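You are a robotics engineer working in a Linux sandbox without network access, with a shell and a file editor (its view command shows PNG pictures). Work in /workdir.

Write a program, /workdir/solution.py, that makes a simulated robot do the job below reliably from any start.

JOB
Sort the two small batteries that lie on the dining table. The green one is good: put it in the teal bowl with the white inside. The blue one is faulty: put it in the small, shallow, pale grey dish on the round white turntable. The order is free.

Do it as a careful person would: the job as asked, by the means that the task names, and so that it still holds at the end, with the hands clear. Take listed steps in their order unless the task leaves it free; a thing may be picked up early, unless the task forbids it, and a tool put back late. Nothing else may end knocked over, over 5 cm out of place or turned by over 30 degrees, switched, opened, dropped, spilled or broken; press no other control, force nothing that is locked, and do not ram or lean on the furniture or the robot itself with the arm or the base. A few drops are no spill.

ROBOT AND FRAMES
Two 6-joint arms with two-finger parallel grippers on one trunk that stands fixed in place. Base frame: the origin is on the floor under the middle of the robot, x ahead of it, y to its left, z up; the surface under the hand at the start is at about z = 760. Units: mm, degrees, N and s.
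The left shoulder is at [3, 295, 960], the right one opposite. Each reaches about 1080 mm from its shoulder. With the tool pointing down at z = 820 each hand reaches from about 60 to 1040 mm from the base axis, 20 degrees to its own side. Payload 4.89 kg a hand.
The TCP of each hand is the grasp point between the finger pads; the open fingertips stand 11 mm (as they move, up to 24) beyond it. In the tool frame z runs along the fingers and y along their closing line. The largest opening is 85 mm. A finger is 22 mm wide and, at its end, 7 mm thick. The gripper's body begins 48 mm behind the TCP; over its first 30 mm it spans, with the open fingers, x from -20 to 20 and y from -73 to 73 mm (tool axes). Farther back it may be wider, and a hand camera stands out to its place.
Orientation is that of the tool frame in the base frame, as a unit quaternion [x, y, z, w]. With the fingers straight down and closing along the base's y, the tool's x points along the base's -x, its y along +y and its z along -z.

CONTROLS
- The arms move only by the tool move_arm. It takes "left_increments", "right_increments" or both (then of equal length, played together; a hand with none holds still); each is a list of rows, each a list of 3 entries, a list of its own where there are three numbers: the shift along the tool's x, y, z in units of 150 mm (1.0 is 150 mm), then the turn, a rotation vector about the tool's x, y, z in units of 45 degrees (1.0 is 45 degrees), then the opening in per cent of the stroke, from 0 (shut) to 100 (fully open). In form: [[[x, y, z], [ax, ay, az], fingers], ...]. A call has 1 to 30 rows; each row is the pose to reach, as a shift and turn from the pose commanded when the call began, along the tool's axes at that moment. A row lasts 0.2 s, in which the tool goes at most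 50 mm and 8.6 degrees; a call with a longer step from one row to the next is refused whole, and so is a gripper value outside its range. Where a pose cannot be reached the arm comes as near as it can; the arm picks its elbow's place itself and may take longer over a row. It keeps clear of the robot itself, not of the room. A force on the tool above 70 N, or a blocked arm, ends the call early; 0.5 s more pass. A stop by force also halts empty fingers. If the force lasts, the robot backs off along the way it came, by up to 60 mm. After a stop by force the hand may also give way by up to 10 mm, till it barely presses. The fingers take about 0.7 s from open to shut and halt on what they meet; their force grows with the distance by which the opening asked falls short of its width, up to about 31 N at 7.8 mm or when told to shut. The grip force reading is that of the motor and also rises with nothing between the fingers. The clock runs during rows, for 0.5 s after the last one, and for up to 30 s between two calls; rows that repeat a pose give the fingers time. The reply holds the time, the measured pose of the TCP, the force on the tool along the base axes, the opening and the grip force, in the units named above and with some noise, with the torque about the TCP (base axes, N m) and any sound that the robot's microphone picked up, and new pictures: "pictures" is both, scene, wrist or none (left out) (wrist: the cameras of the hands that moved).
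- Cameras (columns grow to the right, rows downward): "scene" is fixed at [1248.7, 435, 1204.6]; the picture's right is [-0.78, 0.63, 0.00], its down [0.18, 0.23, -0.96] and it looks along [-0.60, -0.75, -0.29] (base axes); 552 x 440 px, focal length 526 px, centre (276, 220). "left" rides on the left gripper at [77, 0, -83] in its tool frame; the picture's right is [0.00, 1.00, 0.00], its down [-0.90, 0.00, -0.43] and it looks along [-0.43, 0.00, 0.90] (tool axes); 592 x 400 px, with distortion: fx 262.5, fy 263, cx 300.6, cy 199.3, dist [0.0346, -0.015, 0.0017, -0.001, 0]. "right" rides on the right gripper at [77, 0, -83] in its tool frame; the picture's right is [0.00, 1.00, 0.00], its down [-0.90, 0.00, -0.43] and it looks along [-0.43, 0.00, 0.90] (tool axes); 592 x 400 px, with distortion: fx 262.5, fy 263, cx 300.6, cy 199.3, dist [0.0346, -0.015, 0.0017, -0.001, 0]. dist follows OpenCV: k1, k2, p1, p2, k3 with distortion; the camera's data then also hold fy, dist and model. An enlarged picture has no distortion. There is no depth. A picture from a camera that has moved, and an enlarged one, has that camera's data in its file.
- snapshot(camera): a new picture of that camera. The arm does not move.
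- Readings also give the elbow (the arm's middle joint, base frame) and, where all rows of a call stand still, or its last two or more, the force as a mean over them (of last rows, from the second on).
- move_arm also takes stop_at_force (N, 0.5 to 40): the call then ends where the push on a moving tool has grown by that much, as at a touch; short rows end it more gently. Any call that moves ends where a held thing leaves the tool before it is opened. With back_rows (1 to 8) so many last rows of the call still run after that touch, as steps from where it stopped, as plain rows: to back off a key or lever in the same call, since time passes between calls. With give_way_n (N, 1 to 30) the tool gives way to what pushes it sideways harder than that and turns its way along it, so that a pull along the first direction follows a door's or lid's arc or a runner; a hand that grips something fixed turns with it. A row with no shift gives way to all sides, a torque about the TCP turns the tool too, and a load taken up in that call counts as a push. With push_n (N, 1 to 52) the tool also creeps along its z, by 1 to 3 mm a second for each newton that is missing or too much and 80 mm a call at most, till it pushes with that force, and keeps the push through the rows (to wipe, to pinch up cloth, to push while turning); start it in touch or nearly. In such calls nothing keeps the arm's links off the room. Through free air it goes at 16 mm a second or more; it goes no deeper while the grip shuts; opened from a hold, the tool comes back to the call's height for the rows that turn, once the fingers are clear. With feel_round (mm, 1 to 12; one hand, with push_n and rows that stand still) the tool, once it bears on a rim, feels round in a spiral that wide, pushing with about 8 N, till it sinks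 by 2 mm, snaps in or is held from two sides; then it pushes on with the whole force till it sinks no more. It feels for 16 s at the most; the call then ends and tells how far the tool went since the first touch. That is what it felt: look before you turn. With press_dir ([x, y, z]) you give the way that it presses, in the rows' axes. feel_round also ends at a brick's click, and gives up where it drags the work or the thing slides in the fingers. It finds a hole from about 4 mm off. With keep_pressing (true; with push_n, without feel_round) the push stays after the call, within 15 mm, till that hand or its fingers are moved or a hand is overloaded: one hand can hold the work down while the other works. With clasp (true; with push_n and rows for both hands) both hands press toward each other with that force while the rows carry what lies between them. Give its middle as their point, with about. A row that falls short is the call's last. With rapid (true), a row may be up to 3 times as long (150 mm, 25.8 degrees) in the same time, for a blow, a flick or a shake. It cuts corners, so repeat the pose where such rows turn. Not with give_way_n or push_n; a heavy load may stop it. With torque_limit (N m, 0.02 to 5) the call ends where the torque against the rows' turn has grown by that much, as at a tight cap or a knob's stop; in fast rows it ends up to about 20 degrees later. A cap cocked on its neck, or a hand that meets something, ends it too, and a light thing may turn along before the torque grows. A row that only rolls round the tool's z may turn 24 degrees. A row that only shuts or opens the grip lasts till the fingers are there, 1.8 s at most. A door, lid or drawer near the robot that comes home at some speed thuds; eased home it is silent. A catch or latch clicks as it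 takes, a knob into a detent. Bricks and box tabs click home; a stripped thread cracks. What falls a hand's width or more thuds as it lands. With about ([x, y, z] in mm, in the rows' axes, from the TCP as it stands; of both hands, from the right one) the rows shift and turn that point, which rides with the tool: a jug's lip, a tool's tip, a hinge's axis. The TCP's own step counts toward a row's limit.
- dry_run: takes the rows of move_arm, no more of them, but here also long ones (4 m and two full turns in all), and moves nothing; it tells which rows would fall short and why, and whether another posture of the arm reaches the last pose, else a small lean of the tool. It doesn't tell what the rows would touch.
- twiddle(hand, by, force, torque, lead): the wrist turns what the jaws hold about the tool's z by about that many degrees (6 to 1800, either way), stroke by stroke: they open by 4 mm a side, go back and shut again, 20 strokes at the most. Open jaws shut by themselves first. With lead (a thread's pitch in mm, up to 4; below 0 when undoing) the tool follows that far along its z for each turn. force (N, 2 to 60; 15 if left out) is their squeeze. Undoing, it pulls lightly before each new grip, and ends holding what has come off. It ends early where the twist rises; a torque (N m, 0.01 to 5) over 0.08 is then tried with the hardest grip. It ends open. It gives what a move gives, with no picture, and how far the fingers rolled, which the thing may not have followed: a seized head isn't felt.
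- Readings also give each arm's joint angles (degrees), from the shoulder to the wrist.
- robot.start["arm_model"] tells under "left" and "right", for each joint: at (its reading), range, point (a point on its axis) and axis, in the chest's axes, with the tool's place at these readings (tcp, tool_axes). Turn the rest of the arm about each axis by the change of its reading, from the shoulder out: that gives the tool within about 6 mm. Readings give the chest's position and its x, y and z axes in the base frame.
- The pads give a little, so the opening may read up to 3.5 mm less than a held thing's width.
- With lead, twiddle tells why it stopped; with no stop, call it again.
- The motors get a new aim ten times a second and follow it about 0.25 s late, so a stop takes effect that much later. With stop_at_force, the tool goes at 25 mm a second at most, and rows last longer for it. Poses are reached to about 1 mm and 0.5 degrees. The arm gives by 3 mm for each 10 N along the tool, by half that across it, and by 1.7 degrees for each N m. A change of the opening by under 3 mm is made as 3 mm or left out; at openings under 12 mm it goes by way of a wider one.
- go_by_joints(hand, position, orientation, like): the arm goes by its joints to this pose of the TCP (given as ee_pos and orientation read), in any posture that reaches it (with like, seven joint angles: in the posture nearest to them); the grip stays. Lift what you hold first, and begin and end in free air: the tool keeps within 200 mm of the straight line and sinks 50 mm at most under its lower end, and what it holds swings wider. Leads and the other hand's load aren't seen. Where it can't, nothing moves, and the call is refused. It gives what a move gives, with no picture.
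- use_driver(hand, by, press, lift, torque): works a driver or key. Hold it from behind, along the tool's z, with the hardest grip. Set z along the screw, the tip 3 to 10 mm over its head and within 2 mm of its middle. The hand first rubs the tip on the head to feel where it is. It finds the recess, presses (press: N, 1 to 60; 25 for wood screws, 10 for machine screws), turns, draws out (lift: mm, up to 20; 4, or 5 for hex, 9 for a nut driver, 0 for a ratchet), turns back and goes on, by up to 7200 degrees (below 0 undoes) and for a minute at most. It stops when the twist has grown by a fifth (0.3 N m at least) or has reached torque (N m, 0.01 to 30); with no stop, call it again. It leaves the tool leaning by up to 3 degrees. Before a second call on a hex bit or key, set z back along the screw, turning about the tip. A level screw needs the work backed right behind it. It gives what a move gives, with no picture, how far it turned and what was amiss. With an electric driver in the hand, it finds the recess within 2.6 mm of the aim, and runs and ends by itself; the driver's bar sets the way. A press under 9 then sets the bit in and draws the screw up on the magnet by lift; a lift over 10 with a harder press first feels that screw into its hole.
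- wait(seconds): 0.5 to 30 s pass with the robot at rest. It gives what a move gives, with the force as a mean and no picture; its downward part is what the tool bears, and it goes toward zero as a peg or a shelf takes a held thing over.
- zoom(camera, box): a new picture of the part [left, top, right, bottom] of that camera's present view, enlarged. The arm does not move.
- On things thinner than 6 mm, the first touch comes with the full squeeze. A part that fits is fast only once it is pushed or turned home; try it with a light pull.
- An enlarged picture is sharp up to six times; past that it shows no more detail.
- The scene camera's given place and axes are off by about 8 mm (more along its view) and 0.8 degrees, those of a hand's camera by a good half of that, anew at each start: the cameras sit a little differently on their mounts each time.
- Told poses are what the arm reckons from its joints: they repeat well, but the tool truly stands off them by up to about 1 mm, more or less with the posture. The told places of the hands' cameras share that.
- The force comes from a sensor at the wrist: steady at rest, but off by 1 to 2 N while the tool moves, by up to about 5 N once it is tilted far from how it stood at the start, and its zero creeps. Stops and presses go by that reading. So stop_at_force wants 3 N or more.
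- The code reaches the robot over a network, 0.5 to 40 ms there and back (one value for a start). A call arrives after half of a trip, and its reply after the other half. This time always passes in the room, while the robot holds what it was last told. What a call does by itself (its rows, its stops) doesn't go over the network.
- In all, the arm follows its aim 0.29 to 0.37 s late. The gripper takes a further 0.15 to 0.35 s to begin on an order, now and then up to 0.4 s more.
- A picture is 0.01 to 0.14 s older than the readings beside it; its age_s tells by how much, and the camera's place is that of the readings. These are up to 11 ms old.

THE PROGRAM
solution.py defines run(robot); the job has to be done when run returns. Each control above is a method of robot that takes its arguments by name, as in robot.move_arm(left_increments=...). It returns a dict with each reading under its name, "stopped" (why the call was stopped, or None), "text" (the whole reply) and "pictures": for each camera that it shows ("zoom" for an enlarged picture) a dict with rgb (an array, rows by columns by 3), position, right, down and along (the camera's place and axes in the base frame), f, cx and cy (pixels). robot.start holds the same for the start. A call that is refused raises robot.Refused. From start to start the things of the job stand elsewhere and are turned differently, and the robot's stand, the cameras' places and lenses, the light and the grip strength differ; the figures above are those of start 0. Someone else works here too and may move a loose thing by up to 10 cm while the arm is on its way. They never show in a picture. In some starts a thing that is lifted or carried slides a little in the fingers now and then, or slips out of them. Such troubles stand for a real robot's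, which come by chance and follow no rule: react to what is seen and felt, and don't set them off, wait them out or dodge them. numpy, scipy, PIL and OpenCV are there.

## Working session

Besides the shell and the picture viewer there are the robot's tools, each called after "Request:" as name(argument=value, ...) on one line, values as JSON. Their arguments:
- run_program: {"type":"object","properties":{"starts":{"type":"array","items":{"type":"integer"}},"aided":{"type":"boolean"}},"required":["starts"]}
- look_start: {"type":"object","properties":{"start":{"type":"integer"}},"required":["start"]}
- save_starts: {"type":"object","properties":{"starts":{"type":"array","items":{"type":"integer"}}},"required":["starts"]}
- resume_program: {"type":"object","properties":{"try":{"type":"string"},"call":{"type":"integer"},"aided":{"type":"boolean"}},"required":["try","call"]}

Start 0 reads:
clock: 0.0
left_ee_pos: [559.2, 44.5, 1058.5]
left_orientation: [0.0, 1.0, 0.0, 0.0]
left_contact_force: [0.0, 0.0, 0.0]
left_ft_torque: [0.0, 0.0, 0.0]
left_finger_gap: 85.1
left_gripper_force: 0.0
left_joint angles: [24.6, 16.9, 0.0, 82.8, 99.7, 90.0, 24.6]
left_elbow: [170.0, 362.1, 1367.1]
right_ee_pos: [500.8, -426.6, 1047.0]
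right_orientation: [0.0, 1.0, 0.0, 0.0]
right_contact_force: [0.0, 0.0, 0.0]
right_ft_torque: [0.0, 0.0, 0.0]
right_finger_gap: 85.1
right_gripper_force: 0.0
right_joint angles: [-18.6, -8.3, 0.0, 111.8, 103.5, 90.0, -18.6]
right_elbow: [4.0, -394.0, 1381.1]
chest position: [0.2, 0.1, 960.0]
chest axes: [[1.0, 0.0004, 0.0], [-0.0004, 1.0, 0.0], [0.0, 0.0, 1.0]]
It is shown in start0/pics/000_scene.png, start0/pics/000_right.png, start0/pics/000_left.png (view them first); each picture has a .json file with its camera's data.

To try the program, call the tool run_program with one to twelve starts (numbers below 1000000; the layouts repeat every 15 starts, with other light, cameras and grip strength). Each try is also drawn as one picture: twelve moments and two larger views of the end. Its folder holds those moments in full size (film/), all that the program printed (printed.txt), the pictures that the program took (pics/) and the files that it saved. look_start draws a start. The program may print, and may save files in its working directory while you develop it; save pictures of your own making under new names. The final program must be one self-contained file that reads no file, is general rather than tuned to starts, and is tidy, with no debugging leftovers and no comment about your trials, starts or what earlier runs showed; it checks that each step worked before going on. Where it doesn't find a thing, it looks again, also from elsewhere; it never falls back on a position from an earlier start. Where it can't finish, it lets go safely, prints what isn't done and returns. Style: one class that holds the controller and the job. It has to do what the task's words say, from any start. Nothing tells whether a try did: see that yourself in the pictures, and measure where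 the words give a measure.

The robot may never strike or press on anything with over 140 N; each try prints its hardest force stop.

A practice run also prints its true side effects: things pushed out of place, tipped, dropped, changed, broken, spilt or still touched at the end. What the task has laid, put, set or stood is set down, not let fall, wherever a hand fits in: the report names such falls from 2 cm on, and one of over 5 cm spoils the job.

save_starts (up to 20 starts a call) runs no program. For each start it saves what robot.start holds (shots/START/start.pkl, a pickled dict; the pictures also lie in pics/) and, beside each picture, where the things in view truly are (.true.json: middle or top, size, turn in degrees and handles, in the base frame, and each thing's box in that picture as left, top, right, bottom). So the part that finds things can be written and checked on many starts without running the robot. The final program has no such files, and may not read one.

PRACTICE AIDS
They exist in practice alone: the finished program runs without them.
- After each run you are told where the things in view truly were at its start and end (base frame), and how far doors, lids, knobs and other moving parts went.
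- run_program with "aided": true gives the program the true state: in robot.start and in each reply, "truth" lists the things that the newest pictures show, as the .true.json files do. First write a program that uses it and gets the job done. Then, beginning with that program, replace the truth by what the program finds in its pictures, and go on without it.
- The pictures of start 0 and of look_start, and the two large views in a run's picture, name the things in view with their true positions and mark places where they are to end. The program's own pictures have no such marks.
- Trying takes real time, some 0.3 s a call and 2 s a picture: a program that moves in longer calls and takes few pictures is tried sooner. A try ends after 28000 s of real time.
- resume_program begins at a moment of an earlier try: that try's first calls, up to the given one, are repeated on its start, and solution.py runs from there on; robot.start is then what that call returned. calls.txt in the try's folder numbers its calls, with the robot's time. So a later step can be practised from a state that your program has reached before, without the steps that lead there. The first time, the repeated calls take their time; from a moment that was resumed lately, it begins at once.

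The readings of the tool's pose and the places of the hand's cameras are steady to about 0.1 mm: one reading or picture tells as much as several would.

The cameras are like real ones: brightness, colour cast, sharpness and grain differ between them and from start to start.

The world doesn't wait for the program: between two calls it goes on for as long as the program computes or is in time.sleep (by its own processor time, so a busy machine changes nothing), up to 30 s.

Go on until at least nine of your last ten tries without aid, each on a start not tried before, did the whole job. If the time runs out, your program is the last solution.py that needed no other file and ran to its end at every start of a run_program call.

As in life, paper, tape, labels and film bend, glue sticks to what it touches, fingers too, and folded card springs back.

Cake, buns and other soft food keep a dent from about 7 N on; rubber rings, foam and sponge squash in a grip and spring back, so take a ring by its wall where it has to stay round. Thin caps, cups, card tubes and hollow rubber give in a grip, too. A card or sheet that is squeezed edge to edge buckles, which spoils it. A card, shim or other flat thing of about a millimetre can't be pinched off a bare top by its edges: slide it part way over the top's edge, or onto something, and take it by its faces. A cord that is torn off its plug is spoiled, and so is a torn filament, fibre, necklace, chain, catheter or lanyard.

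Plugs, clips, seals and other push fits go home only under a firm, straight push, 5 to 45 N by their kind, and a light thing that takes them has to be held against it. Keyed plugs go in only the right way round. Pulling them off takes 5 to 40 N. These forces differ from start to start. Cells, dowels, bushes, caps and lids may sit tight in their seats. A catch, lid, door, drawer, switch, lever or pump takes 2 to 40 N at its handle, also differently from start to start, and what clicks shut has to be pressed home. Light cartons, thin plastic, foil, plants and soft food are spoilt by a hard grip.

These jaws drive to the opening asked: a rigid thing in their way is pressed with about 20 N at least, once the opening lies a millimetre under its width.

```bash
cd /workdir; ls -laR . | head -50; cat start0/pics/*.json; nproc; free -g; python3 -c "import cv2, scipy, numpy, sys; print(cv2.__version__, scipy.__version__, numpy.__version__, sys.version)"
```

```text
.:
total 16
drwxr-xr-x  4 agent agent 4096 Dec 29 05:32 .
drwxr-xr-x 22 root  root  4096 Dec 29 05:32 ..
drwxr-xr-x  2 agent agent 4096 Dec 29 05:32 pics
drwxr-xr-x  3 agent agent 4096 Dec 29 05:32 start0

./pics:
total 8
drwxr-xr-x 2 agent agent 4096 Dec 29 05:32 .
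drwxr-xr-x 4 agent agent 4096 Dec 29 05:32 ..

./start0:
total 12
drwxr-xr-x 3 agent agent 4096 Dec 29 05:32 .
drwxr-xr-x 4 agent agent 4096 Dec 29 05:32 ..
drwxr-xr-x 2 agent agent 4096 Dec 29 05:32 pics

./start0/pics:
total 1104
drwxr-xr-x 2 agent agent   4096 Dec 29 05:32 .
drwxr-xr-x 3 agent agent   4096 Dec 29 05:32 ..
-rw-r--r-- 1 agent agent    271 Jan  1  1970 000_left.json
-rw-r--r-- 1 agent agent 386152 Jan  1  1970 000_left.png
-rw-r--r-- 1 agent agent    273 Jan  1  1970 000_right.json
-rw-r--r-- 1 agent agent 341391 Jan  1  1970 000_right.png
-rw-r--r-- 1 agent agent    196 Jan  1  1970 000_scene.json
-rw-r--r-- 1 agent agent 375030 Jan  1  1970 000_scene.png
{"position": [482.1, 44.6, 1141.6], "right": [0.0004, 1.0, -0.0004], "down": [0.9027, -0.0002, 0.4303], "along": [0.4303, -0.0006, -0.9027], "f": 262.5, "cx": 300.6, "cy": 199.3, "fy": 263.0, "dist": [0.0346, -0.015, 0.0017, -0.001, 0], "model": "radial", "age_s": 0.134}{"position": [425.2, -426.3, 1129.5], "right": [-0.0003, 1.0, -0.0014], "down": [0.9028, 0.0009, 0.4299], "along": [0.4299, -0.0011, -0.9028], "f": 262.5, "cx": 300.6, "cy": 199.3, "fy": 263.0, "dist": [0.0346, -0.015, 0.0017, -0.001, 0], "model": "radial", "age_s": 0.111}{"position": [1248.7, 435.0, 1204.6], "right": [-0.7791, 0.627, 0.0], "down": [0.1817, 0.2258, -0.9571], "along": [-0.6001, -0.7456, -0.2898], "f": 526.2, "cx": 276.0, "cy": 220.0, "age_s": 0.125}2
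               total        used        free      shared  buff/cache   available
Mem:               3           0           3           0           0           3
Swap:              0           0           0
4.12.0 1.16.1 2.3.5 3.13.15 (main, Aug  5 2026, 12:25:43) [GCC 15.3.0]
```

View /workdir/start0/pics/000_scene.png

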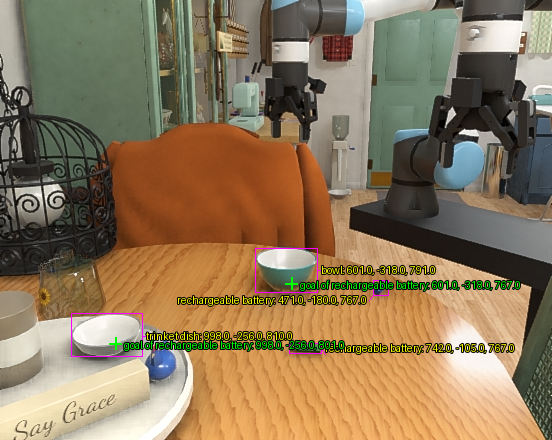

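View /workdir/start0/pics/000_right.png

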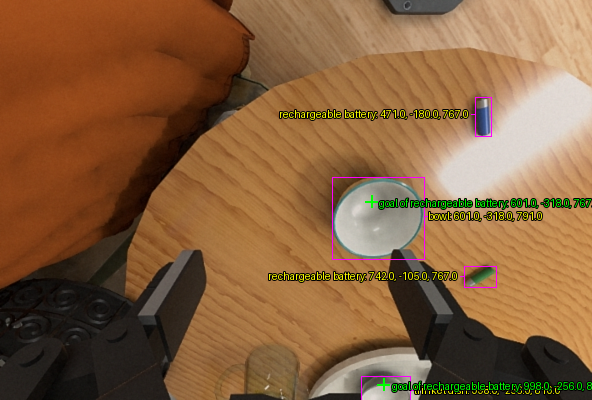

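View /workdir/start0/pics/000_left.png

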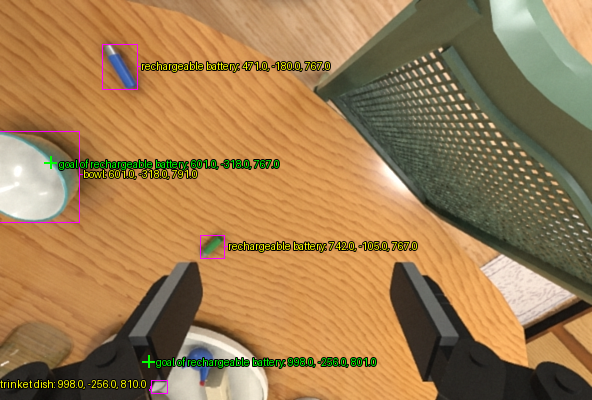

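Request:
save_starts(starts=[0,1,2,3,4,5,6,7,8,9,10,11,12,13,14,15,16,17,18,19])

```text
shots/0: start.pkl, pics/000_scene.true.json, pics/000_right.true.json, pics/000_left.true.json
shots/1: start.pkl, pics/000_scene.true.json, pics/000_right.true.json, pics/000_left.true.json
shots/2: start.pkl, pics/000_scene.true.json, pics/000_right.true.json, pics/000_left.true.json
shots/3: start.pkl, pics/000_scene.true.json, pics/000_right.true.json, pics/000_left.true.json
shots/4: start.pkl, pics/000_scene.true.json, pics/000_right.true.json, pics/000_left.true.json
shots/5: start.pkl, pics/000_scene.true.json, pics/000_right.true.json, pics/000_left.true.json
shots/6: start.pkl, pics/000_scene.true.json, pics/000_right.true.json, pics/000_left.true.json
shots/7: start.pkl, pics/000_scene.true.json, pics/000_right.true.json, pics/000_left.true.json
shots/8: start.pkl, pics/000_scene.true.json, pics/000_right.true.json, pics/000_left.true.json
shots/9: start.pkl, pics/000_scene.true.json, pics/000_right.true.json, pics/000_left.true.json
shots/10: start.pkl, pics/000_scene.true.json, pics/000_right.true.json, pics/000_left.true.json
shots/11: start.pkl, pics/000_scene.true.json, pics/000_right.true.json, pics/000_left.true.json
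shots/12: start.pkl, pics/000_scene.true.json, pics/000_right.true.json, pics/000_left.true.json
shots/13: start.pkl, pics/000_scene.true.json, pics/000_right.true.json, pics/000_left.true.json
shots/14: start.pkl, pics/000_scene.true.json, pics/000_right.true.json, pics/000_left.true.json
shots/15: start.pkl, pics/000_scene.true.json, pics/000_right.true.json, pics/000_left.true.json
shots/16: start.pkl, pics/000_scene.true.json, pics/000_right.true.json, pics/000_left.true.json
shots/17: start.pkl, pics/000_scene.true.json, pics/000_right.true.json, pics/000_left.true.json
shots/18: start.pkl, pics/000_scene.true.json, pics/000_right.true.json, pics/000_left.true.json
shots/19: start.pkl, pics/000_scene.true.json, pics/000_right.true.json, pics/000_left.true.json
```

```bash
cd /workdir; ls -R shots/0; for f in shots/0/pics/*.true.json; do echo $f; cat $f; echo; done; python3 -c "
import pickle
d=pickle.load(open('shots/0/start.pkl','rb'))
for k,v in d.items():
    if k=='pictures':
        for c,p in v.items(): print(c,{a:(b if a!='rgb' else b.shape) for a,b in p.items()})
    else: print(k,repr(v))
"
```

```text
shots/0:
pics
start.pkl

shots/0/pics:
000_left.json
000_left.png
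000_left.true.json
000_right.json
000_right.png
000_right.true.json
000_scene.json
000_scene.png
000_scene.true.json
shots/0/pics/000_left.true.json
{"time_s": 0.0, "things": [{"name": "rechargeable battery", "centre": [742.0, -105.0, 767.0], "size": [49.0, 14.0, 13.0], "yaw": -45.0, "tilt": 0, "foot_top_z": [760.0, 773.0], "box": [200, 235, 224, 258]}, {"name": "bowl", "centre": [601.0, -318.0, 791.0], "size": [124.0, 118.0, 61.0], "yaw": -45.0, "tilt": 0, "foot_top_z": [760.0, 821.0], "box": [-3, 131, 79, 222]}, {"name": "rechargeable battery", "centre": [471.0, -180.0, 767.0], "size": [49.0, 14.0, 13.0], "yaw": -160.0, "tilt": 0, "foot_top_z": [760.0, 773.0], "box": [102, 44, 137, 89]}, {"name": "trinket dish", "centre": [998.0, -256.0, 810.0], "size": [100.0, 95.0, 32.0], "yaw": -115.0, "tilt": 0, "foot_top_z": [794.0, 826.0], "box": [151, 380, 167, 393]}]}
shots/0/pics/000_right.true.json
{"time_s": 0.0, "things": [{"name": "rechargeable battery", "centre": [742.0, -105.0, 767.0], "size": [49.0, 14.0, 13.0], "yaw": -45.0, "tilt": 0, "foot_top_z": [760.0, 773.0], "box": [464, 266, 496, 287]}, {"name": "bowl", "centre": [601.0, -318.0, 791.0], "size": [124.0, 118.0, 61.0], "yaw": -45.0, "tilt": 0, "foot_top_z": [760.0, 821.0], "box": [332, 177, 424, 259]}, {"name": "rechargeable battery", "centre": [471.0, -180.0, 767.0], "size": [49.0, 14.0, 13.0], "yaw": -160.0, "tilt": 0, "foot_top_z": [760.0, 773.0], "box": [475, 97, 491, 136]}, {"name": "trinket dish", "centre": [998.0, -256.0, 810.0], "size": [100.0, 95.0, 32.0], "yaw": -115.0, "tilt": 0, "foot_top_z": [794.0, 826.0], "box": [361, 376, 410, 404]}]}
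shots/0/pics/000_scene.true.json
{"time_s": 0.0, "things": [{"name": "rechargeable battery", "centre": [742.0, -105.0, 767.0], "size": [49.0, 14.0, 13.0], "yaw": -45.0, "tilt": 0, "foot_top_z": [760.0, 773.0], "box": [289, 343, 321, 353]}, {"name": "bowl", "centre": [601.0, -318.0, 791.0], "size": [124.0, 118.0, 61.0], "yaw": -45.0, "tilt": 0, "foot_top_z": [760.0, 821.0], "box": [255, 248, 317, 292]}, {"name": "rechargeable battery", "centre": [471.0, -180.0, 767.0], "size": [49.0, 14.0, 13.0], "yaw": -160.0, "tilt": 0, "foot_top_z": [760.0, 773.0], "box": [373, 280, 388, 295]}, {"name": "trinket dish", "centre": [998.0, -256.0, 810.0], "size": [100.0, 95.0, 32.0], "yaw": -115.0, "tilt": 0, "foot_top_z": [794.0, 826.0], "box": [71, 313, 142, 356]}]}
stopped None
text 'clock: 0.0\nleft_ee_pos: [559.2, 44.5, 1058.5]\nleft_orientation: [0.0, 1.0, 0.0, 0.0]\nleft_contact_force: [0.0, 0.0, 0.0]\nleft_ft_torque: [0.0, 0.0, 0.0]\nleft_finger_gap: 85.1\nleft_gripper_force: 0.0\nleft_joint angles: [24.6, 16.9, 0.0, 82.8, 99.7, 90.0, 24.6]\nleft_elbow: [170.0, 362.1, 1367.1]\nright_ee_pos: [500.8, -426.6, 1047.0]\nright_orientation: [0.0, 1.0, 0.0, 0.0]\nright_contact_force: [0.0, 0.0, 0.0]\nright_ft_torque: [0.0, 0.0, 0.0]\nright_finger_gap: 85.1\nright_gripper_force: 0.0\nright_joint angles: [-18.6, -8.3, 0.0, 111.8, 103.5, 90.0, -18.6]\nright_elbow: [4.0, -394.0, 1381.1]\nchest position: [0.2, 0.1, 960.0]\nchest axes: [[1.0, 0.0004, 0.0], [-0.0004, 1.0, 0.0], [0.0, 0.0, 1.0]]'
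clock 0.0
left_ee_pos [559.2, 44.5, 1058.5]
left_orientation [0.0, 1.0, 0.0, 0.0]
left_contact_force [0.0, 0.0, 0.0]
left_ft_torque [0.0, 0.0, 0.0]
left_finger_gap 85.1
left_gripper_force 0.0
left_joint angles [24.6, 16.9, 0.0, 82.8, 99.7, 90.0, 24.6]
left_elbow [170.0, 362.1, 1367.1]
right_ee_pos [500.8, -426.6, 1047.0]
right_orientation [0.0, 1.0, 0.0, 0.0]
right_contact_force [0.0, 0.0, 0.0]
right_ft_torque [0.0, 0.0, 0.0]
right_finger_gap 85.1
right_gripper_force 0.0
right_joint angles [-18.6, -8.3, 0.0, 111.8, 103.5, 90.0, -18.6]
right_elbow [4.0, -394.0, 1381.1]
chest position [0.2, 0.1, 960.0]
chest axes [[1.0, 0.0004, 0.0], [-0.0004, 1.0, 0.0], [0.0, 0.0, 1.0]]
scene {'position': array([1248.7,  435. , 1204.6]), 'right': array([-0.7791,  0.627 ,  0.    ]), 'down': array([ 0.1817,  0.2258, -0.9571]), 'along': array([-0.6001, -0.7456, -0.2898]), 'f': 526.2, 'cx': 276.0, 'cy': 220.0, 'age_s': 0.125, 'rgb': (440, 552, 3)}
right {'position': array([ 425.2, -426.3, 1129.5]), 'right': array([-3.0e-04,  1.0e+00, -1.4e-03]), 'down': array([9.028e-01, 9.000e-04, 4.299e-01]), 'along': array([ 0.4299, -0.0011, -0.9028]), 'f': 262.5, 'cx': 300.6, 'cy': 199.3, 'fy': 263.0, 'dist': array([ 0.0346, -0.015 ,  0.0017, -0.001 ,  0.    ]), 'model': 'radial', 'age_s': 0.111, 'rgb': (400, 592, 3)}
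left {'position': array([ 482.1,   44.6, 1141.6]), 'right': array([ 4.e-04,  1.e+00, -4.e-04]), 'down': array([ 9.027e-01, -2.000e-04,  4.303e-01]), 'along': array([ 4.303e-01, -6.000e-04, -9.027e-01]), 'f': 262.5, 'cx': 300.6, 'cy': 199.3, 'fy': 263.0, 'dist': array([ 0.0346, -0.015 ,  0.0017, -0.001 ,  0.    ]), 'model': 'radial', 'age_s': 0.134, 'rgb': (400, 592, 3)}
arm_model {'left': {'at': [24.6, 16.94, 0.0, 82.76, 99.7, 90.02, 24.57], 'range': [[-170.0, 170.0], [-95.0, 112.0], [0.0, 0.0], [2.0, 164.0], [-66.0, 273.0], [-170.0, 170.0], [-175.0, 175.0]], 'point': [[60.0, 420.0, 0.0], [2.6, 294.5, 0.0], [2.6, 294.5, 0.0], [169.7, 362.1, 406.6], [521.0, 201.2, 340.5], [468.2, 85.8, 340.5], [559.1, 44.2, 240.5]], 'axis': [[0.0, 0.0, -1.0], [0.4162, 0.9093, 0.0], [0.0, 0.0, 0.0], [0.4162, 0.9093, 0.0], [-0.4162, -0.9093, 0.0], [0.9093, -0.4162, -0.0001], [0.0, -0.0003, 1.0]], 'slides': [False, False, False, False, False, False, False], 'tcp': [559.1, 44.2, 98.4], 'tool_axes': [[-1.0, 0.0004, 0.0], [0.0004, 1.0, 0.0003], [0.0, 0.0003, -1.0]]}, 'right': {'at': [-18.57, -8.3, 0.0, 111.8, 103.51, 90.03, -18.6], 'range': [[-170.0, 170.0], [-95.0, 112.0], [0.0, 0.0], [2.0, 164.0], [-66.0, 273.0], [-170.0, 170.0], [-175.0, 175.0]], 'point': [[60.0, -420.0, 0.0], [104.0, -289.2, 0.0], [104.0, -289.2, 0.0], [4.1, -393.8, 420.5], [365.4, -515.2, 329.1], [405.8, -394.9, 329.1], [500.6, -426.8, 229.1]], 'axis': [[0.0, 0.0, 1.0], [0.3185, 0.9479, 0.0], [0.0, 0.0, 0.0], [0.3185, 0.9479, 0.0], [-0.3185, -0.9479, 0.0], [-0.9479, 0.3185, -0.0003], [0.0001, -0.0005, -1.0]], 'slides': [False, False, False, False, False, False, False], 'tcp': [500.7, -426.8, 87.0], 'tool_axes': [[-1.0, -0.0004, -0.0001], [-0.0005, 1.0, -0.0005], [0.0001, -0.0005, -1.0]]}}
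```

```bash
cd /workdir; mkdir -p dev; cat > dev/sheet.py <<'E'
import pickle, json, numpy as np, cv2, sys
for s in range(20):
    d=pickle.load(open(f'shots/{s}/start.pkl','rb'))
    T={}
    for c in ('scene','left','right'):
        for t in json.load(open(f'shots/{s}/pics/000_{c}.true.json'))['things']:
            T[(t['name'],tuple(t['centre']))]=t
    print(s,d['left_ee_pos'],d['right_ee_pos'],d['left_orientation'],d['right_orientation'],d['pictures']['scene']['position'],d['pictures']['scene']['along'],d['pictures']['scene']['f'], d['pictures']['scene']['rgb'].shape,d['pictures']['left']['f'],d['pictures']['left']['rgb'].shape, d['chest position'])
    for t in sorted(T.values(),key=lambda t:t['name']): print('    ',t['name'],t['centre'],t['size'],t['yaw'],t['foot_top_z'])
for k in range(5):
    rows=[]
    for s in range(3*k,3*k+3):
        d=pickle.load(open(f'shots/{s}/start.pkl','rb'))
        ims=[]
        for c in ('scene','right','left'):
            im=d['pictures'][c]['rgb'].copy()
            im=cv2.resize(im,(int(im.shape[1]*400/im.shape[0]),400))
            cv2.putText(im,f'{s} {c}',(5,20),0,0.7,(255,0,0),2)
            ims.append(im)
        r=np.hstack(ims); rows.append(r)
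    w=max(r.shape[1] for r in rows)
    rows=[np.pad(r,((0,0),(0,w-r.shape[1]),(0,0))) for r in rows]
    cv2.imwrite(f'dev/sheet{k}.png',np.vstack(rows)[:,:,::-1])
E
python3 dev/sheet.py
```

```text
0 [559.2, 44.5, 1058.5] [500.8, -426.6, 1047.0] [0.0, 1.0, 0.0, 0.0] [0.0, 1.0, 0.0, 0.0] [1248.7  435.  1204.6] [-0.6001 -0.7456 -0.2898] 526.2 (440, 552, 3) 262.5 (400, 592, 3) [0.2, 0.1, 960.0]
     bowl [601.0, -318.0, 791.0] [124.0, 118.0, 61.0] -45.0 [760.0, 821.0]
     rechargeable battery [742.0, -105.0, 767.0] [49.0, 14.0, 13.0] -45.0 [760.0, 773.0]
     rechargeable battery [471.0, -180.0, 767.0] [49.0, 14.0, 13.0] -160.0 [760.0, 773.0]
     trinket dish [998.0, -256.0, 810.0] [100.0, 95.0, 32.0] -115.0 [794.0, 826.0]
1 [557.8, 50.8, 1091.6] [499.6, -410.1, 1124.1] [0.0, 1.0, 0.001, 0.0] [0.0, 1.0, 0.0, 0.002] [1727.2  187.1 1403.5] [-0.8519 -0.3333 -0.4041] 604.4 (440, 552, 3) 262.5 (400, 592, 3) [-0.1, 0.1, 960.0]
     bowl [601.0, -389.0, 791.0] [124.0, 118.0, 61.0] -45.0 [760.0, 821.0]
     rechargeable battery [742.0, -176.0, 767.0] [49.0, 14.0, 13.0] -45.0 [760.0, 773.0]
     rechargeable battery [531.0, -267.0, 767.0] [49.0, 14.0, 13.0] 136.0 [760.0, 773.0]
     trinket dish [998.0, -327.0, 810.0] [100.0, 95.0, 32.0] -115.0 [794.0, 826.0]
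2 [560.4, 20.5, 1037.5] [644.1, -439.4, 1117.6] [0.0, 1.0, 0.0, 0.0] [0.0, 1.0, 0.0, -0.001] [ 141.4 -786.1 1276.1] [ 0.59    0.6933 -0.4138] 604.4 (440, 552, 3) 262.5 (400, 592, 3) [-0.0, 0.1, 960.0]
     bowl [601.0, -318.0, 791.0] [124.0, 118.0, 61.0] -45.0 [760.0, 821.0]
     glass teapot lid [976.0, -481.0, 862.0] [98.0, 98.0, 38.0] -45.0 [843.0, 881.0]
     rechargeable battery [742.0, -106.0, 767.0] [49.0, 14.0, 13.0] -45.0 [760.0, 773.0]
     rechargeable battery [628.0, -194.0, 767.0] [49.0, 14.0, 13.0] 154.0 [760.0, 773.0]
     trinket dish [998.0, -256.0, 810.0] [100.0, 95.0, 32.0] -115.0 [794.0, 826.0]
3 [557.9, 55.4, 1039.9] [616.9, -413.8, 1118.0] [0.0, 1.0, 0.0, 0.0] [0.0, 1.0, 0.0, 0.001] [  32.5 -709.7 1287.1] [ 0.653   0.6328 -0.4161] 604.4 (440, 552, 3) 262.5 (400, 592, 3) [0.0, -0.0, 959.9]
     bowl [601.0, -318.0, 791.0] [124.0, 118.0, 61.0] -45.0 [760.0, 821.0]
     rechargeable battery [742.0, -106.0, 767.0] [49.0, 14.0, 13.0] -45.0 [760.0, 773.0]
     rechargeable battery [575.0, -137.0, 767.0] [49.0, 14.0, 13.0] -64.0 [760.0, 773.0]
     trinket dish [998.0, -256.0, 810.0] [100.0, 95.0, 32.0] -115.0 [794.0, 826.0]
4 [543.3, 139.2, 1097.5] [626.3, -495.8, 1060.7] [-0.001, 1.0, 0.0, 0.0] [0.0, 1.0, 0.0, 0.0] [1405.7  265.  1259.4] [-0.7818 -0.4744 -0.4046] 526.5 (440, 552, 3) 262.5 (400, 592, 3) [0.1, 0.3, 960.0]
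     bowl [637.0, -283.0, 791.0] [124.0, 118.0, 61.0] -45.0 [760.0, 821.0]
     glass teapot lid [1011.0, -445.0, 862.0] [98.0, 98.0, 38.0] -45.0 [843.0, 881.0]
     rechargeable battery [777.0, -70.0, 767.0] [49.0, 14.0, 13.0] -45.0 [760.0, 773.0]
     rechargeable battery [662.0, -116.0, 767.0] [49.0, 14.0, 13.0] -140.0 [760.0, 773.0]
     trinket dish [1033.0, -221.0, 810.0] [100.0, 95.0, 32.0] -115.0 [794.0, 826.0]
5 [471.0, 51.7, 1108.0] [470.5, -360.8, 1076.0] [0.0, 1.0, -0.001, 0.001] [-0.001, 1.0, 0.0, 0.0] [ 170.9 -874.2 1254.9] [ 0.4719  0.8115 -0.3448] 502.6 (440, 552, 3) 262.5 (400, 592, 3) [0.1, -0.0, 959.9]
     bowl [601.0, -318.0, 791.0] [124.0, 118.0, 61.0] -45.0 [760.0, 821.0]
     rechargeable battery [742.0, -105.0, 767.0] [49.0, 14.0, 13.0] -45.0 [760.0, 773.0]
     rechargeable battery [475.0, -197.0, 767.0] [49.0, 14.0, 13.0] -17.0 [760.0, 773.0]
     trinket dish [998.0, -256.0, 810.0] [100.0, 95.0, 32.0] -115.0 [794.0, 826.0]
6 [557.0, 62.7, 1080.7] [518.1, -402.1, 1103.2] [-0.001, 1.0, 0.0, 0.0] [-0.001, 1.0, 0.001, 0.0] [ 185.2  547.  1332.4] [ 0.4632 -0.7822 -0.4166] 604.4 (440, 552, 3) 262.5 (400, 592, 3) [-0.0, -0.1, 959.9]
     bowl [637.0, -283.0, 791.0] [124.0, 118.0, 61.0] -45.0 [760.0, 821.0]
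     rechargeable battery [777.0, -70.0, 767.0] [49.0, 14.0, 13.0] -45.0 [760.0, 773.0]
     rechargeable battery [521.0, -62.0, 767.0] [49.0, 14.0, 13.0] 117.0 [760.0, 773.0]
     trinket dish [1033.0, -221.0, 810.0] [100.0, 95.0, 32.0] -115.0 [794.0, 826.0]
7 [473.7, 20.3, 1123.4] [609.0, -415.6, 1069.7] [-0.001, 1.0, -0.001, 0.0] [0.0, 1.0, 0.0, 0.0] [1509.4  -23.  1148.8] [-0.9356 -0.1942 -0.2949] 556.6 (440, 552, 3) 262.5 (400, 592, 3) [0.1, 0.1, 960.0]
     bowl [601.0, -318.0, 791.0] [124.0, 118.0, 61.0] -45.0 [760.0, 821.0]
     glass teapot lid [976.0, -480.0, 862.0] [98.0, 98.0, 38.0] -45.0 [843.0, 881.0]
     rechargeable battery [742.0, -105.0, 767.0] [49.0, 14.0, 13.0] -45.0 [760.0, 773.0]
     rechargeable battery [575.0, -173.0, 767.0] [49.0, 14.0, 13.0] 148.0 [760.0, 773.0]
     trinket dish [998.0, -256.0, 810.0] [100.0, 95.0, 32.0] -115.0 [794.0, 826.0]
8 [557.9, 52.0, 1039.3] [599.7, -530.7, 1037.1] [0.0, 1.0, 0.0, 0.0] [0.0, 1.0, 0.0, 0.0] [1491.1 -236.6 1276.1] [-0.9065 -0.0078 -0.422 ] 581.1 (440, 552, 3) 262.5 (400, 592, 3) [-0.1, 0.2, 960.0]
     bowl [601.0, -318.0, 791.0] [124.0, 118.0, 61.0] -45.0 [760.0, 821.0]
     glass teapot [975.0, -493.0, 807.0] [190.0, 112.0, 94.0] 85.0 [760.0, 854.0]
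     glass teapot lid [976.0, -480.0, 862.0] [98.0, 98.0, 38.0] -45.0 [843.0, 881.0]
     rechargeable battery [742.0, -105.0, 767.0] [49.0, 14.0, 13.0] -45.0 [760.0, 773.0]
     rechargeable battery [532.0, -175.0, 767.0] [49.0, 14.0, 13.0] 31.0 [760.0, 773.0]
     trinket dish [998.0, -256.0, 810.0] [100.0, 95.0, 32.0] -115.0 [794.0, 826.0]
9 [556.8, 65.7, 1084.7] [595.9, -413.3, 1055.1] [-0.001, 1.0, -0.001, 0.0] [0.0, 1.0, 0.0, 0.001] [1155.   495.6 1175.2] [-0.4936 -0.8292 -0.2621] 514.7 (440, 552, 3) 262.5 (400, 592, 3) [-0.0, -0.1, 960.1]
     bowl [601.0, -318.0, 791.0] [124.0, 118.0, 61.0] -45.0 [760.0, 821.0]
     glass teapot lid [976.0, -480.0, 862.0] [98.0, 98.0, 38.0] -45.0 [843.0, 881.0]
     rechargeable battery [742.0, -105.0, 767.0] [49.0, 14.0, 13.0] -45.0 [760.0, 773.0]
     rechargeable battery [524.0, -210.0, 767.0] [49.0, 14.0, 13.0] -173.0 [760.0, 773.0]
     trinket dish [998.0, -256.0, 810.0] [100.0, 95.0, 32.0] -115.0 [794.0, 826.0]
10 [555.4, 74.6, 1110.6] [480.9, -419.2, 1081.4] [0.0, 1.0, 0.0, 0.0] [-0.001, 1.0, 0.0, 0.001] [1365.5  352.8 1136. ] [-0.7259 -0.6466 -0.2344] 523.1 (440, 552, 3) 262.5 (400, 592, 3) [0.1, 0.0, 960.0]
     bowl [637.0, -283.0, 791.0] [124.0, 118.0, 61.0] -45.0 [760.0, 821.0]
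     rechargeable battery [777.0, -70.0, 767.0] [49.0, 14.0, 13.0] -45.0 [760.0, 773.0]
     rechargeable battery [572.0, -170.0, 767.0] [49.0, 14.0, 13.0] -19.0 [760.0, 773.0]
     trinket dish [1033.0, -221.0, 810.0] [100.0, 95.0, 32.0] -115.0 [794.0, 826.0]
11 [557.0, 64.2, 1071.7] [668.5, -428.8, 1091.3] [0.0, 1.0, -0.001, 0.001] [0.0, 1.0, 0.0, 0.0] [ 240.4 -954.8 1194.1] [ 0.4184  0.8661 -0.2735] 516.9 (440, 552, 3) 262.5 (400, 592, 3) [0.1, -0.1, 960.1]
     bowl [601.0, -318.0, 791.0] [124.0, 118.0, 61.0] -45.0 [760.0, 821.0]
     glass teapot [975.0, -493.0, 807.0] [190.0, 112.0, 94.0] 85.0 [760.0, 854.0]
     glass teapot lid [976.0, -481.0, 862.0] [98.0, 98.0, 38.0] -45.0 [843.0, 881.0]
     rechargeable battery [742.0, -106.0, 767.0] [49.0, 14.0, 13.0] -45.0 [760.0, 773.0]
     rechargeable battery [515.0, -92.0, 767.0] [49.0, 14.0, 13.0] 85.0 [760.0, 773.0]
     trinket dish [998.0, -256.0, 810.0] [100.0, 95.0, 32.0] -115.0 [794.0, 826.0]
12 [554.5, 81.5, 1086.1] [550.3, -366.5, 1083.3] [0.0, 1.0, 0.0, 0.0] [0.0, 1.0, 0.0, 0.001] [1504.4   52.  1240.1] [-0.8825 -0.2253 -0.4128] 518.9 (440, 552, 3) 262.5 (400, 592, 3) [-0.1, 0.1, 959.9]
     bowl [637.0, -283.0, 791.0] [124.0, 118.0, 61.0] -45.0 [760.0, 821.0]
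     rechargeable battery [777.0, -70.0, 767.0] [49.0, 14.0, 13.0] -45.0 [760.0, 773.0]
     rechargeable battery [573.0, -197.0, 767.0] [49.0, 14.0, 13.0] 134.0 [760.0, 773.0]
     trinket dish [1033.0, -221.0, 810.0] [100.0, 95.0, 32.0] -115.0 [794.0, 826.0]
13 [474.5, 3.9, 1100.1] [508.6, -450.8, 1065.4] [-0.001, 1.0, 0.0, 0.0] [-0.001, 1.0, 0.0, 0.0] [1320.5  311.8 1233.5] [-0.6975 -0.6238 -0.3527] 554.4 (440, 552, 3) 262.5 (400, 592, 3) [0.1, -0.1, 959.9]
     bowl [601.0, -318.0, 791.0] [124.0, 118.0, 61.0] -45.0 [760.0, 821.0]
     rechargeable battery [742.0, -105.0, 767.0] [49.0, 14.0, 13.0] -45.0 [760.0, 773.0]
     rechargeable battery [526.0, -199.0, 767.0] [49.0, 14.0, 13.0] 153.0 [760.0, 773.0]
     trinket dish [998.0, -256.0, 810.0] [100.0, 95.0, 32.0] -115.0 [794.0, 826.0]
14 [473.3, 40.4, 1121.3] [515.2, -385.2, 1145.0] [-0.003, 1.0, -0.001, 0.001] [-0.001, 1.0, 0.0, 0.0] [ 348.4 -944.1 1291.9] [ 0.3347  0.8586 -0.3883] 520.3 (440, 552, 3) 262.5 (400, 592, 3) [0.0, -0.1, 959.9]
     bowl [601.0, -318.0, 791.0] [124.0, 118.0, 61.0] -45.0 [760.0, 821.0]
     rechargeable battery [742.0, -105.0, 767.0] [49.0, 14.0, 13.0] -45.0 [760.0, 773.0]
     rechargeable battery [542.0, -182.0, 767.0] [49.0, 14.0, 13.0] -65.0 [760.0, 773.0]
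     trinket dish [998.0, -256.0, 810.0] [100.0, 95.0, 32.0] -115.0 [794.0, 826.0]
15 [555.3, 72.9, 1081.3] [479.5, -489.0, 1082.7] [0.0, 1.0, 0.0, 0.0] [-0.001, 1.0, -0.001, 0.001] [1022.7  606.6 1092.6] [-0.375  -0.9129 -0.1609] 465.1 (440, 552, 3) 262.5 (400, 592, 3) [0.0, -0.1, 960.1]
     bowl [601.0, -318.0, 791.0] [124.0, 118.0, 61.0] -45.0 [760.0, 821.0]
     rechargeable battery [742.0, -105.0, 767.0] [49.0, 14.0, 13.0] -45.0 [760.0, 773.0]
     rechargeable battery [471.0, -180.0, 767.0] [49.0, 14.0, 13.0] -160.0 [760.0, 773.0]
     trinket dish [998.0, -256.0, 810.0] [100.0, 95.0, 32.0] -115.0 [794.0, 826.0]
16 [559.3, -37.4, 1064.5] [563.2, -493.2, 1135.2] [0.0, 1.0, 0.0, 0.0] [-0.001, 1.0, 0.0, 0.0] [1393.9  209.1 1129.1] [-0.7755 -0.5908 -0.2225] 582.7 (440, 552, 3) 262.5 (400, 592, 3) [0.1, 0.1, 960.0]
     bowl [601.0, -389.0, 791.0] [124.0, 118.0, 61.0] -45.0 [760.0, 821.0]
     rechargeable battery [742.0, -176.0, 767.0] [49.0, 14.0, 13.0] -45.0 [760.0, 773.0]
     rechargeable battery [531.0, -267.0, 767.0] [49.0, 14.0, 13.0] 136.0 [760.0, 773.0]
     trinket dish [998.0, -327.0, 810.0] [100.0, 95.0, 32.0] -115.0 [794.0, 826.0]
17 [471.6, 56.1, 1143.9] [558.5, -419.7, 1066.2] [-0.001, 1.0, -0.001, 0.001] [-0.001, 1.0, -0.001, 0.001] [1165.1  502.7 1130.9] [-0.5274 -0.8238 -0.208 ] 476.2 (440, 552, 3) 262.5 (400, 592, 3) [0.2, 0.1, 959.9]
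     bowl [601.0, -318.0, 791.0] [124.0, 118.0, 61.0] -45.0 [760.0, 821.0]
     rechargeable battery [742.0, -105.0, 767.0] [49.0, 14.0, 13.0] -45.0 [760.0, 773.0]
     rechargeable battery [628.0, -194.0, 767.0] [49.0, 14.0, 13.0] 154.0 [760.0, 773.0]
     trinket dish [998.0, -256.0, 810.0] [100.0, 95.0, 32.0] -115.0 [794.0, 826.0]
18 [546.6, 125.0, 1057.7] [645.7, -429.1, 1043.3] [-0.001, 1.0, 0.0, 0.0] [0.0, 1.0, 0.0, -0.001] [1300.9  347.4 1237.1] [-0.6994 -0.6219 -0.3523] 487.4 (440, 552, 3) 262.5 (400, 592, 3) [-0.1, 0.1, 960.1]
     bowl [601.0, -318.0, 791.0] [124.0, 118.0, 61.0] -45.0 [760.0, 821.0]
     glass teapot [975.0, -493.0, 807.0] [190.0, 112.0, 94.0] 85.0 [760.0, 854.0]
     glass teapot lid [976.0, -480.0, 862.0] [98.0, 98.0, 38.0] -45.0 [843.0, 881.0]
     rechargeable battery [742.0, -105.0, 767.0] [49.0, 14.0, 13.0] -45.0 [760.0, 773.0]
     rechargeable battery [575.0, -137.0, 767.0] [49.0, 14.0, 13.0] -64.0 [760.0, 773.0]
     trinket dish [998.0, -256.0, 810.0] [100.0, 95.0, 32.0] -115.0 [794.0, 826.0]
19 [557.9, 54.3, 1060.2] [528.0, -339.2, 1066.9] [-0.001, 1.0, 0.0, -0.001] [-0.001, 1.0, 0.0, 0.0] [1338.8  400.5 1089.7] [-0.6781 -0.718  -0.1568] 530.4 (440, 552, 3) 262.5 (400, 592, 3) [-0.2, 0.0, 960.1]
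     bowl [637.0, -283.0, 791.0] [124.0, 118.0, 61.0] -45.0 [760.0, 821.0]
     rechargeable battery [777.0, -70.0, 767.0] [49.0, 14.0, 13.0] -45.0 [760.0, 773.0]
     rechargeable battery [662.0, -116.0, 767.0] [49.0, 14.0, 13.0] -140.0 [760.0, 773.0]
     trinket dish [1033.0, -221.0, 810.0] [100.0, 95.0, 32.0] -115.0 [794.0, 826.0]
```

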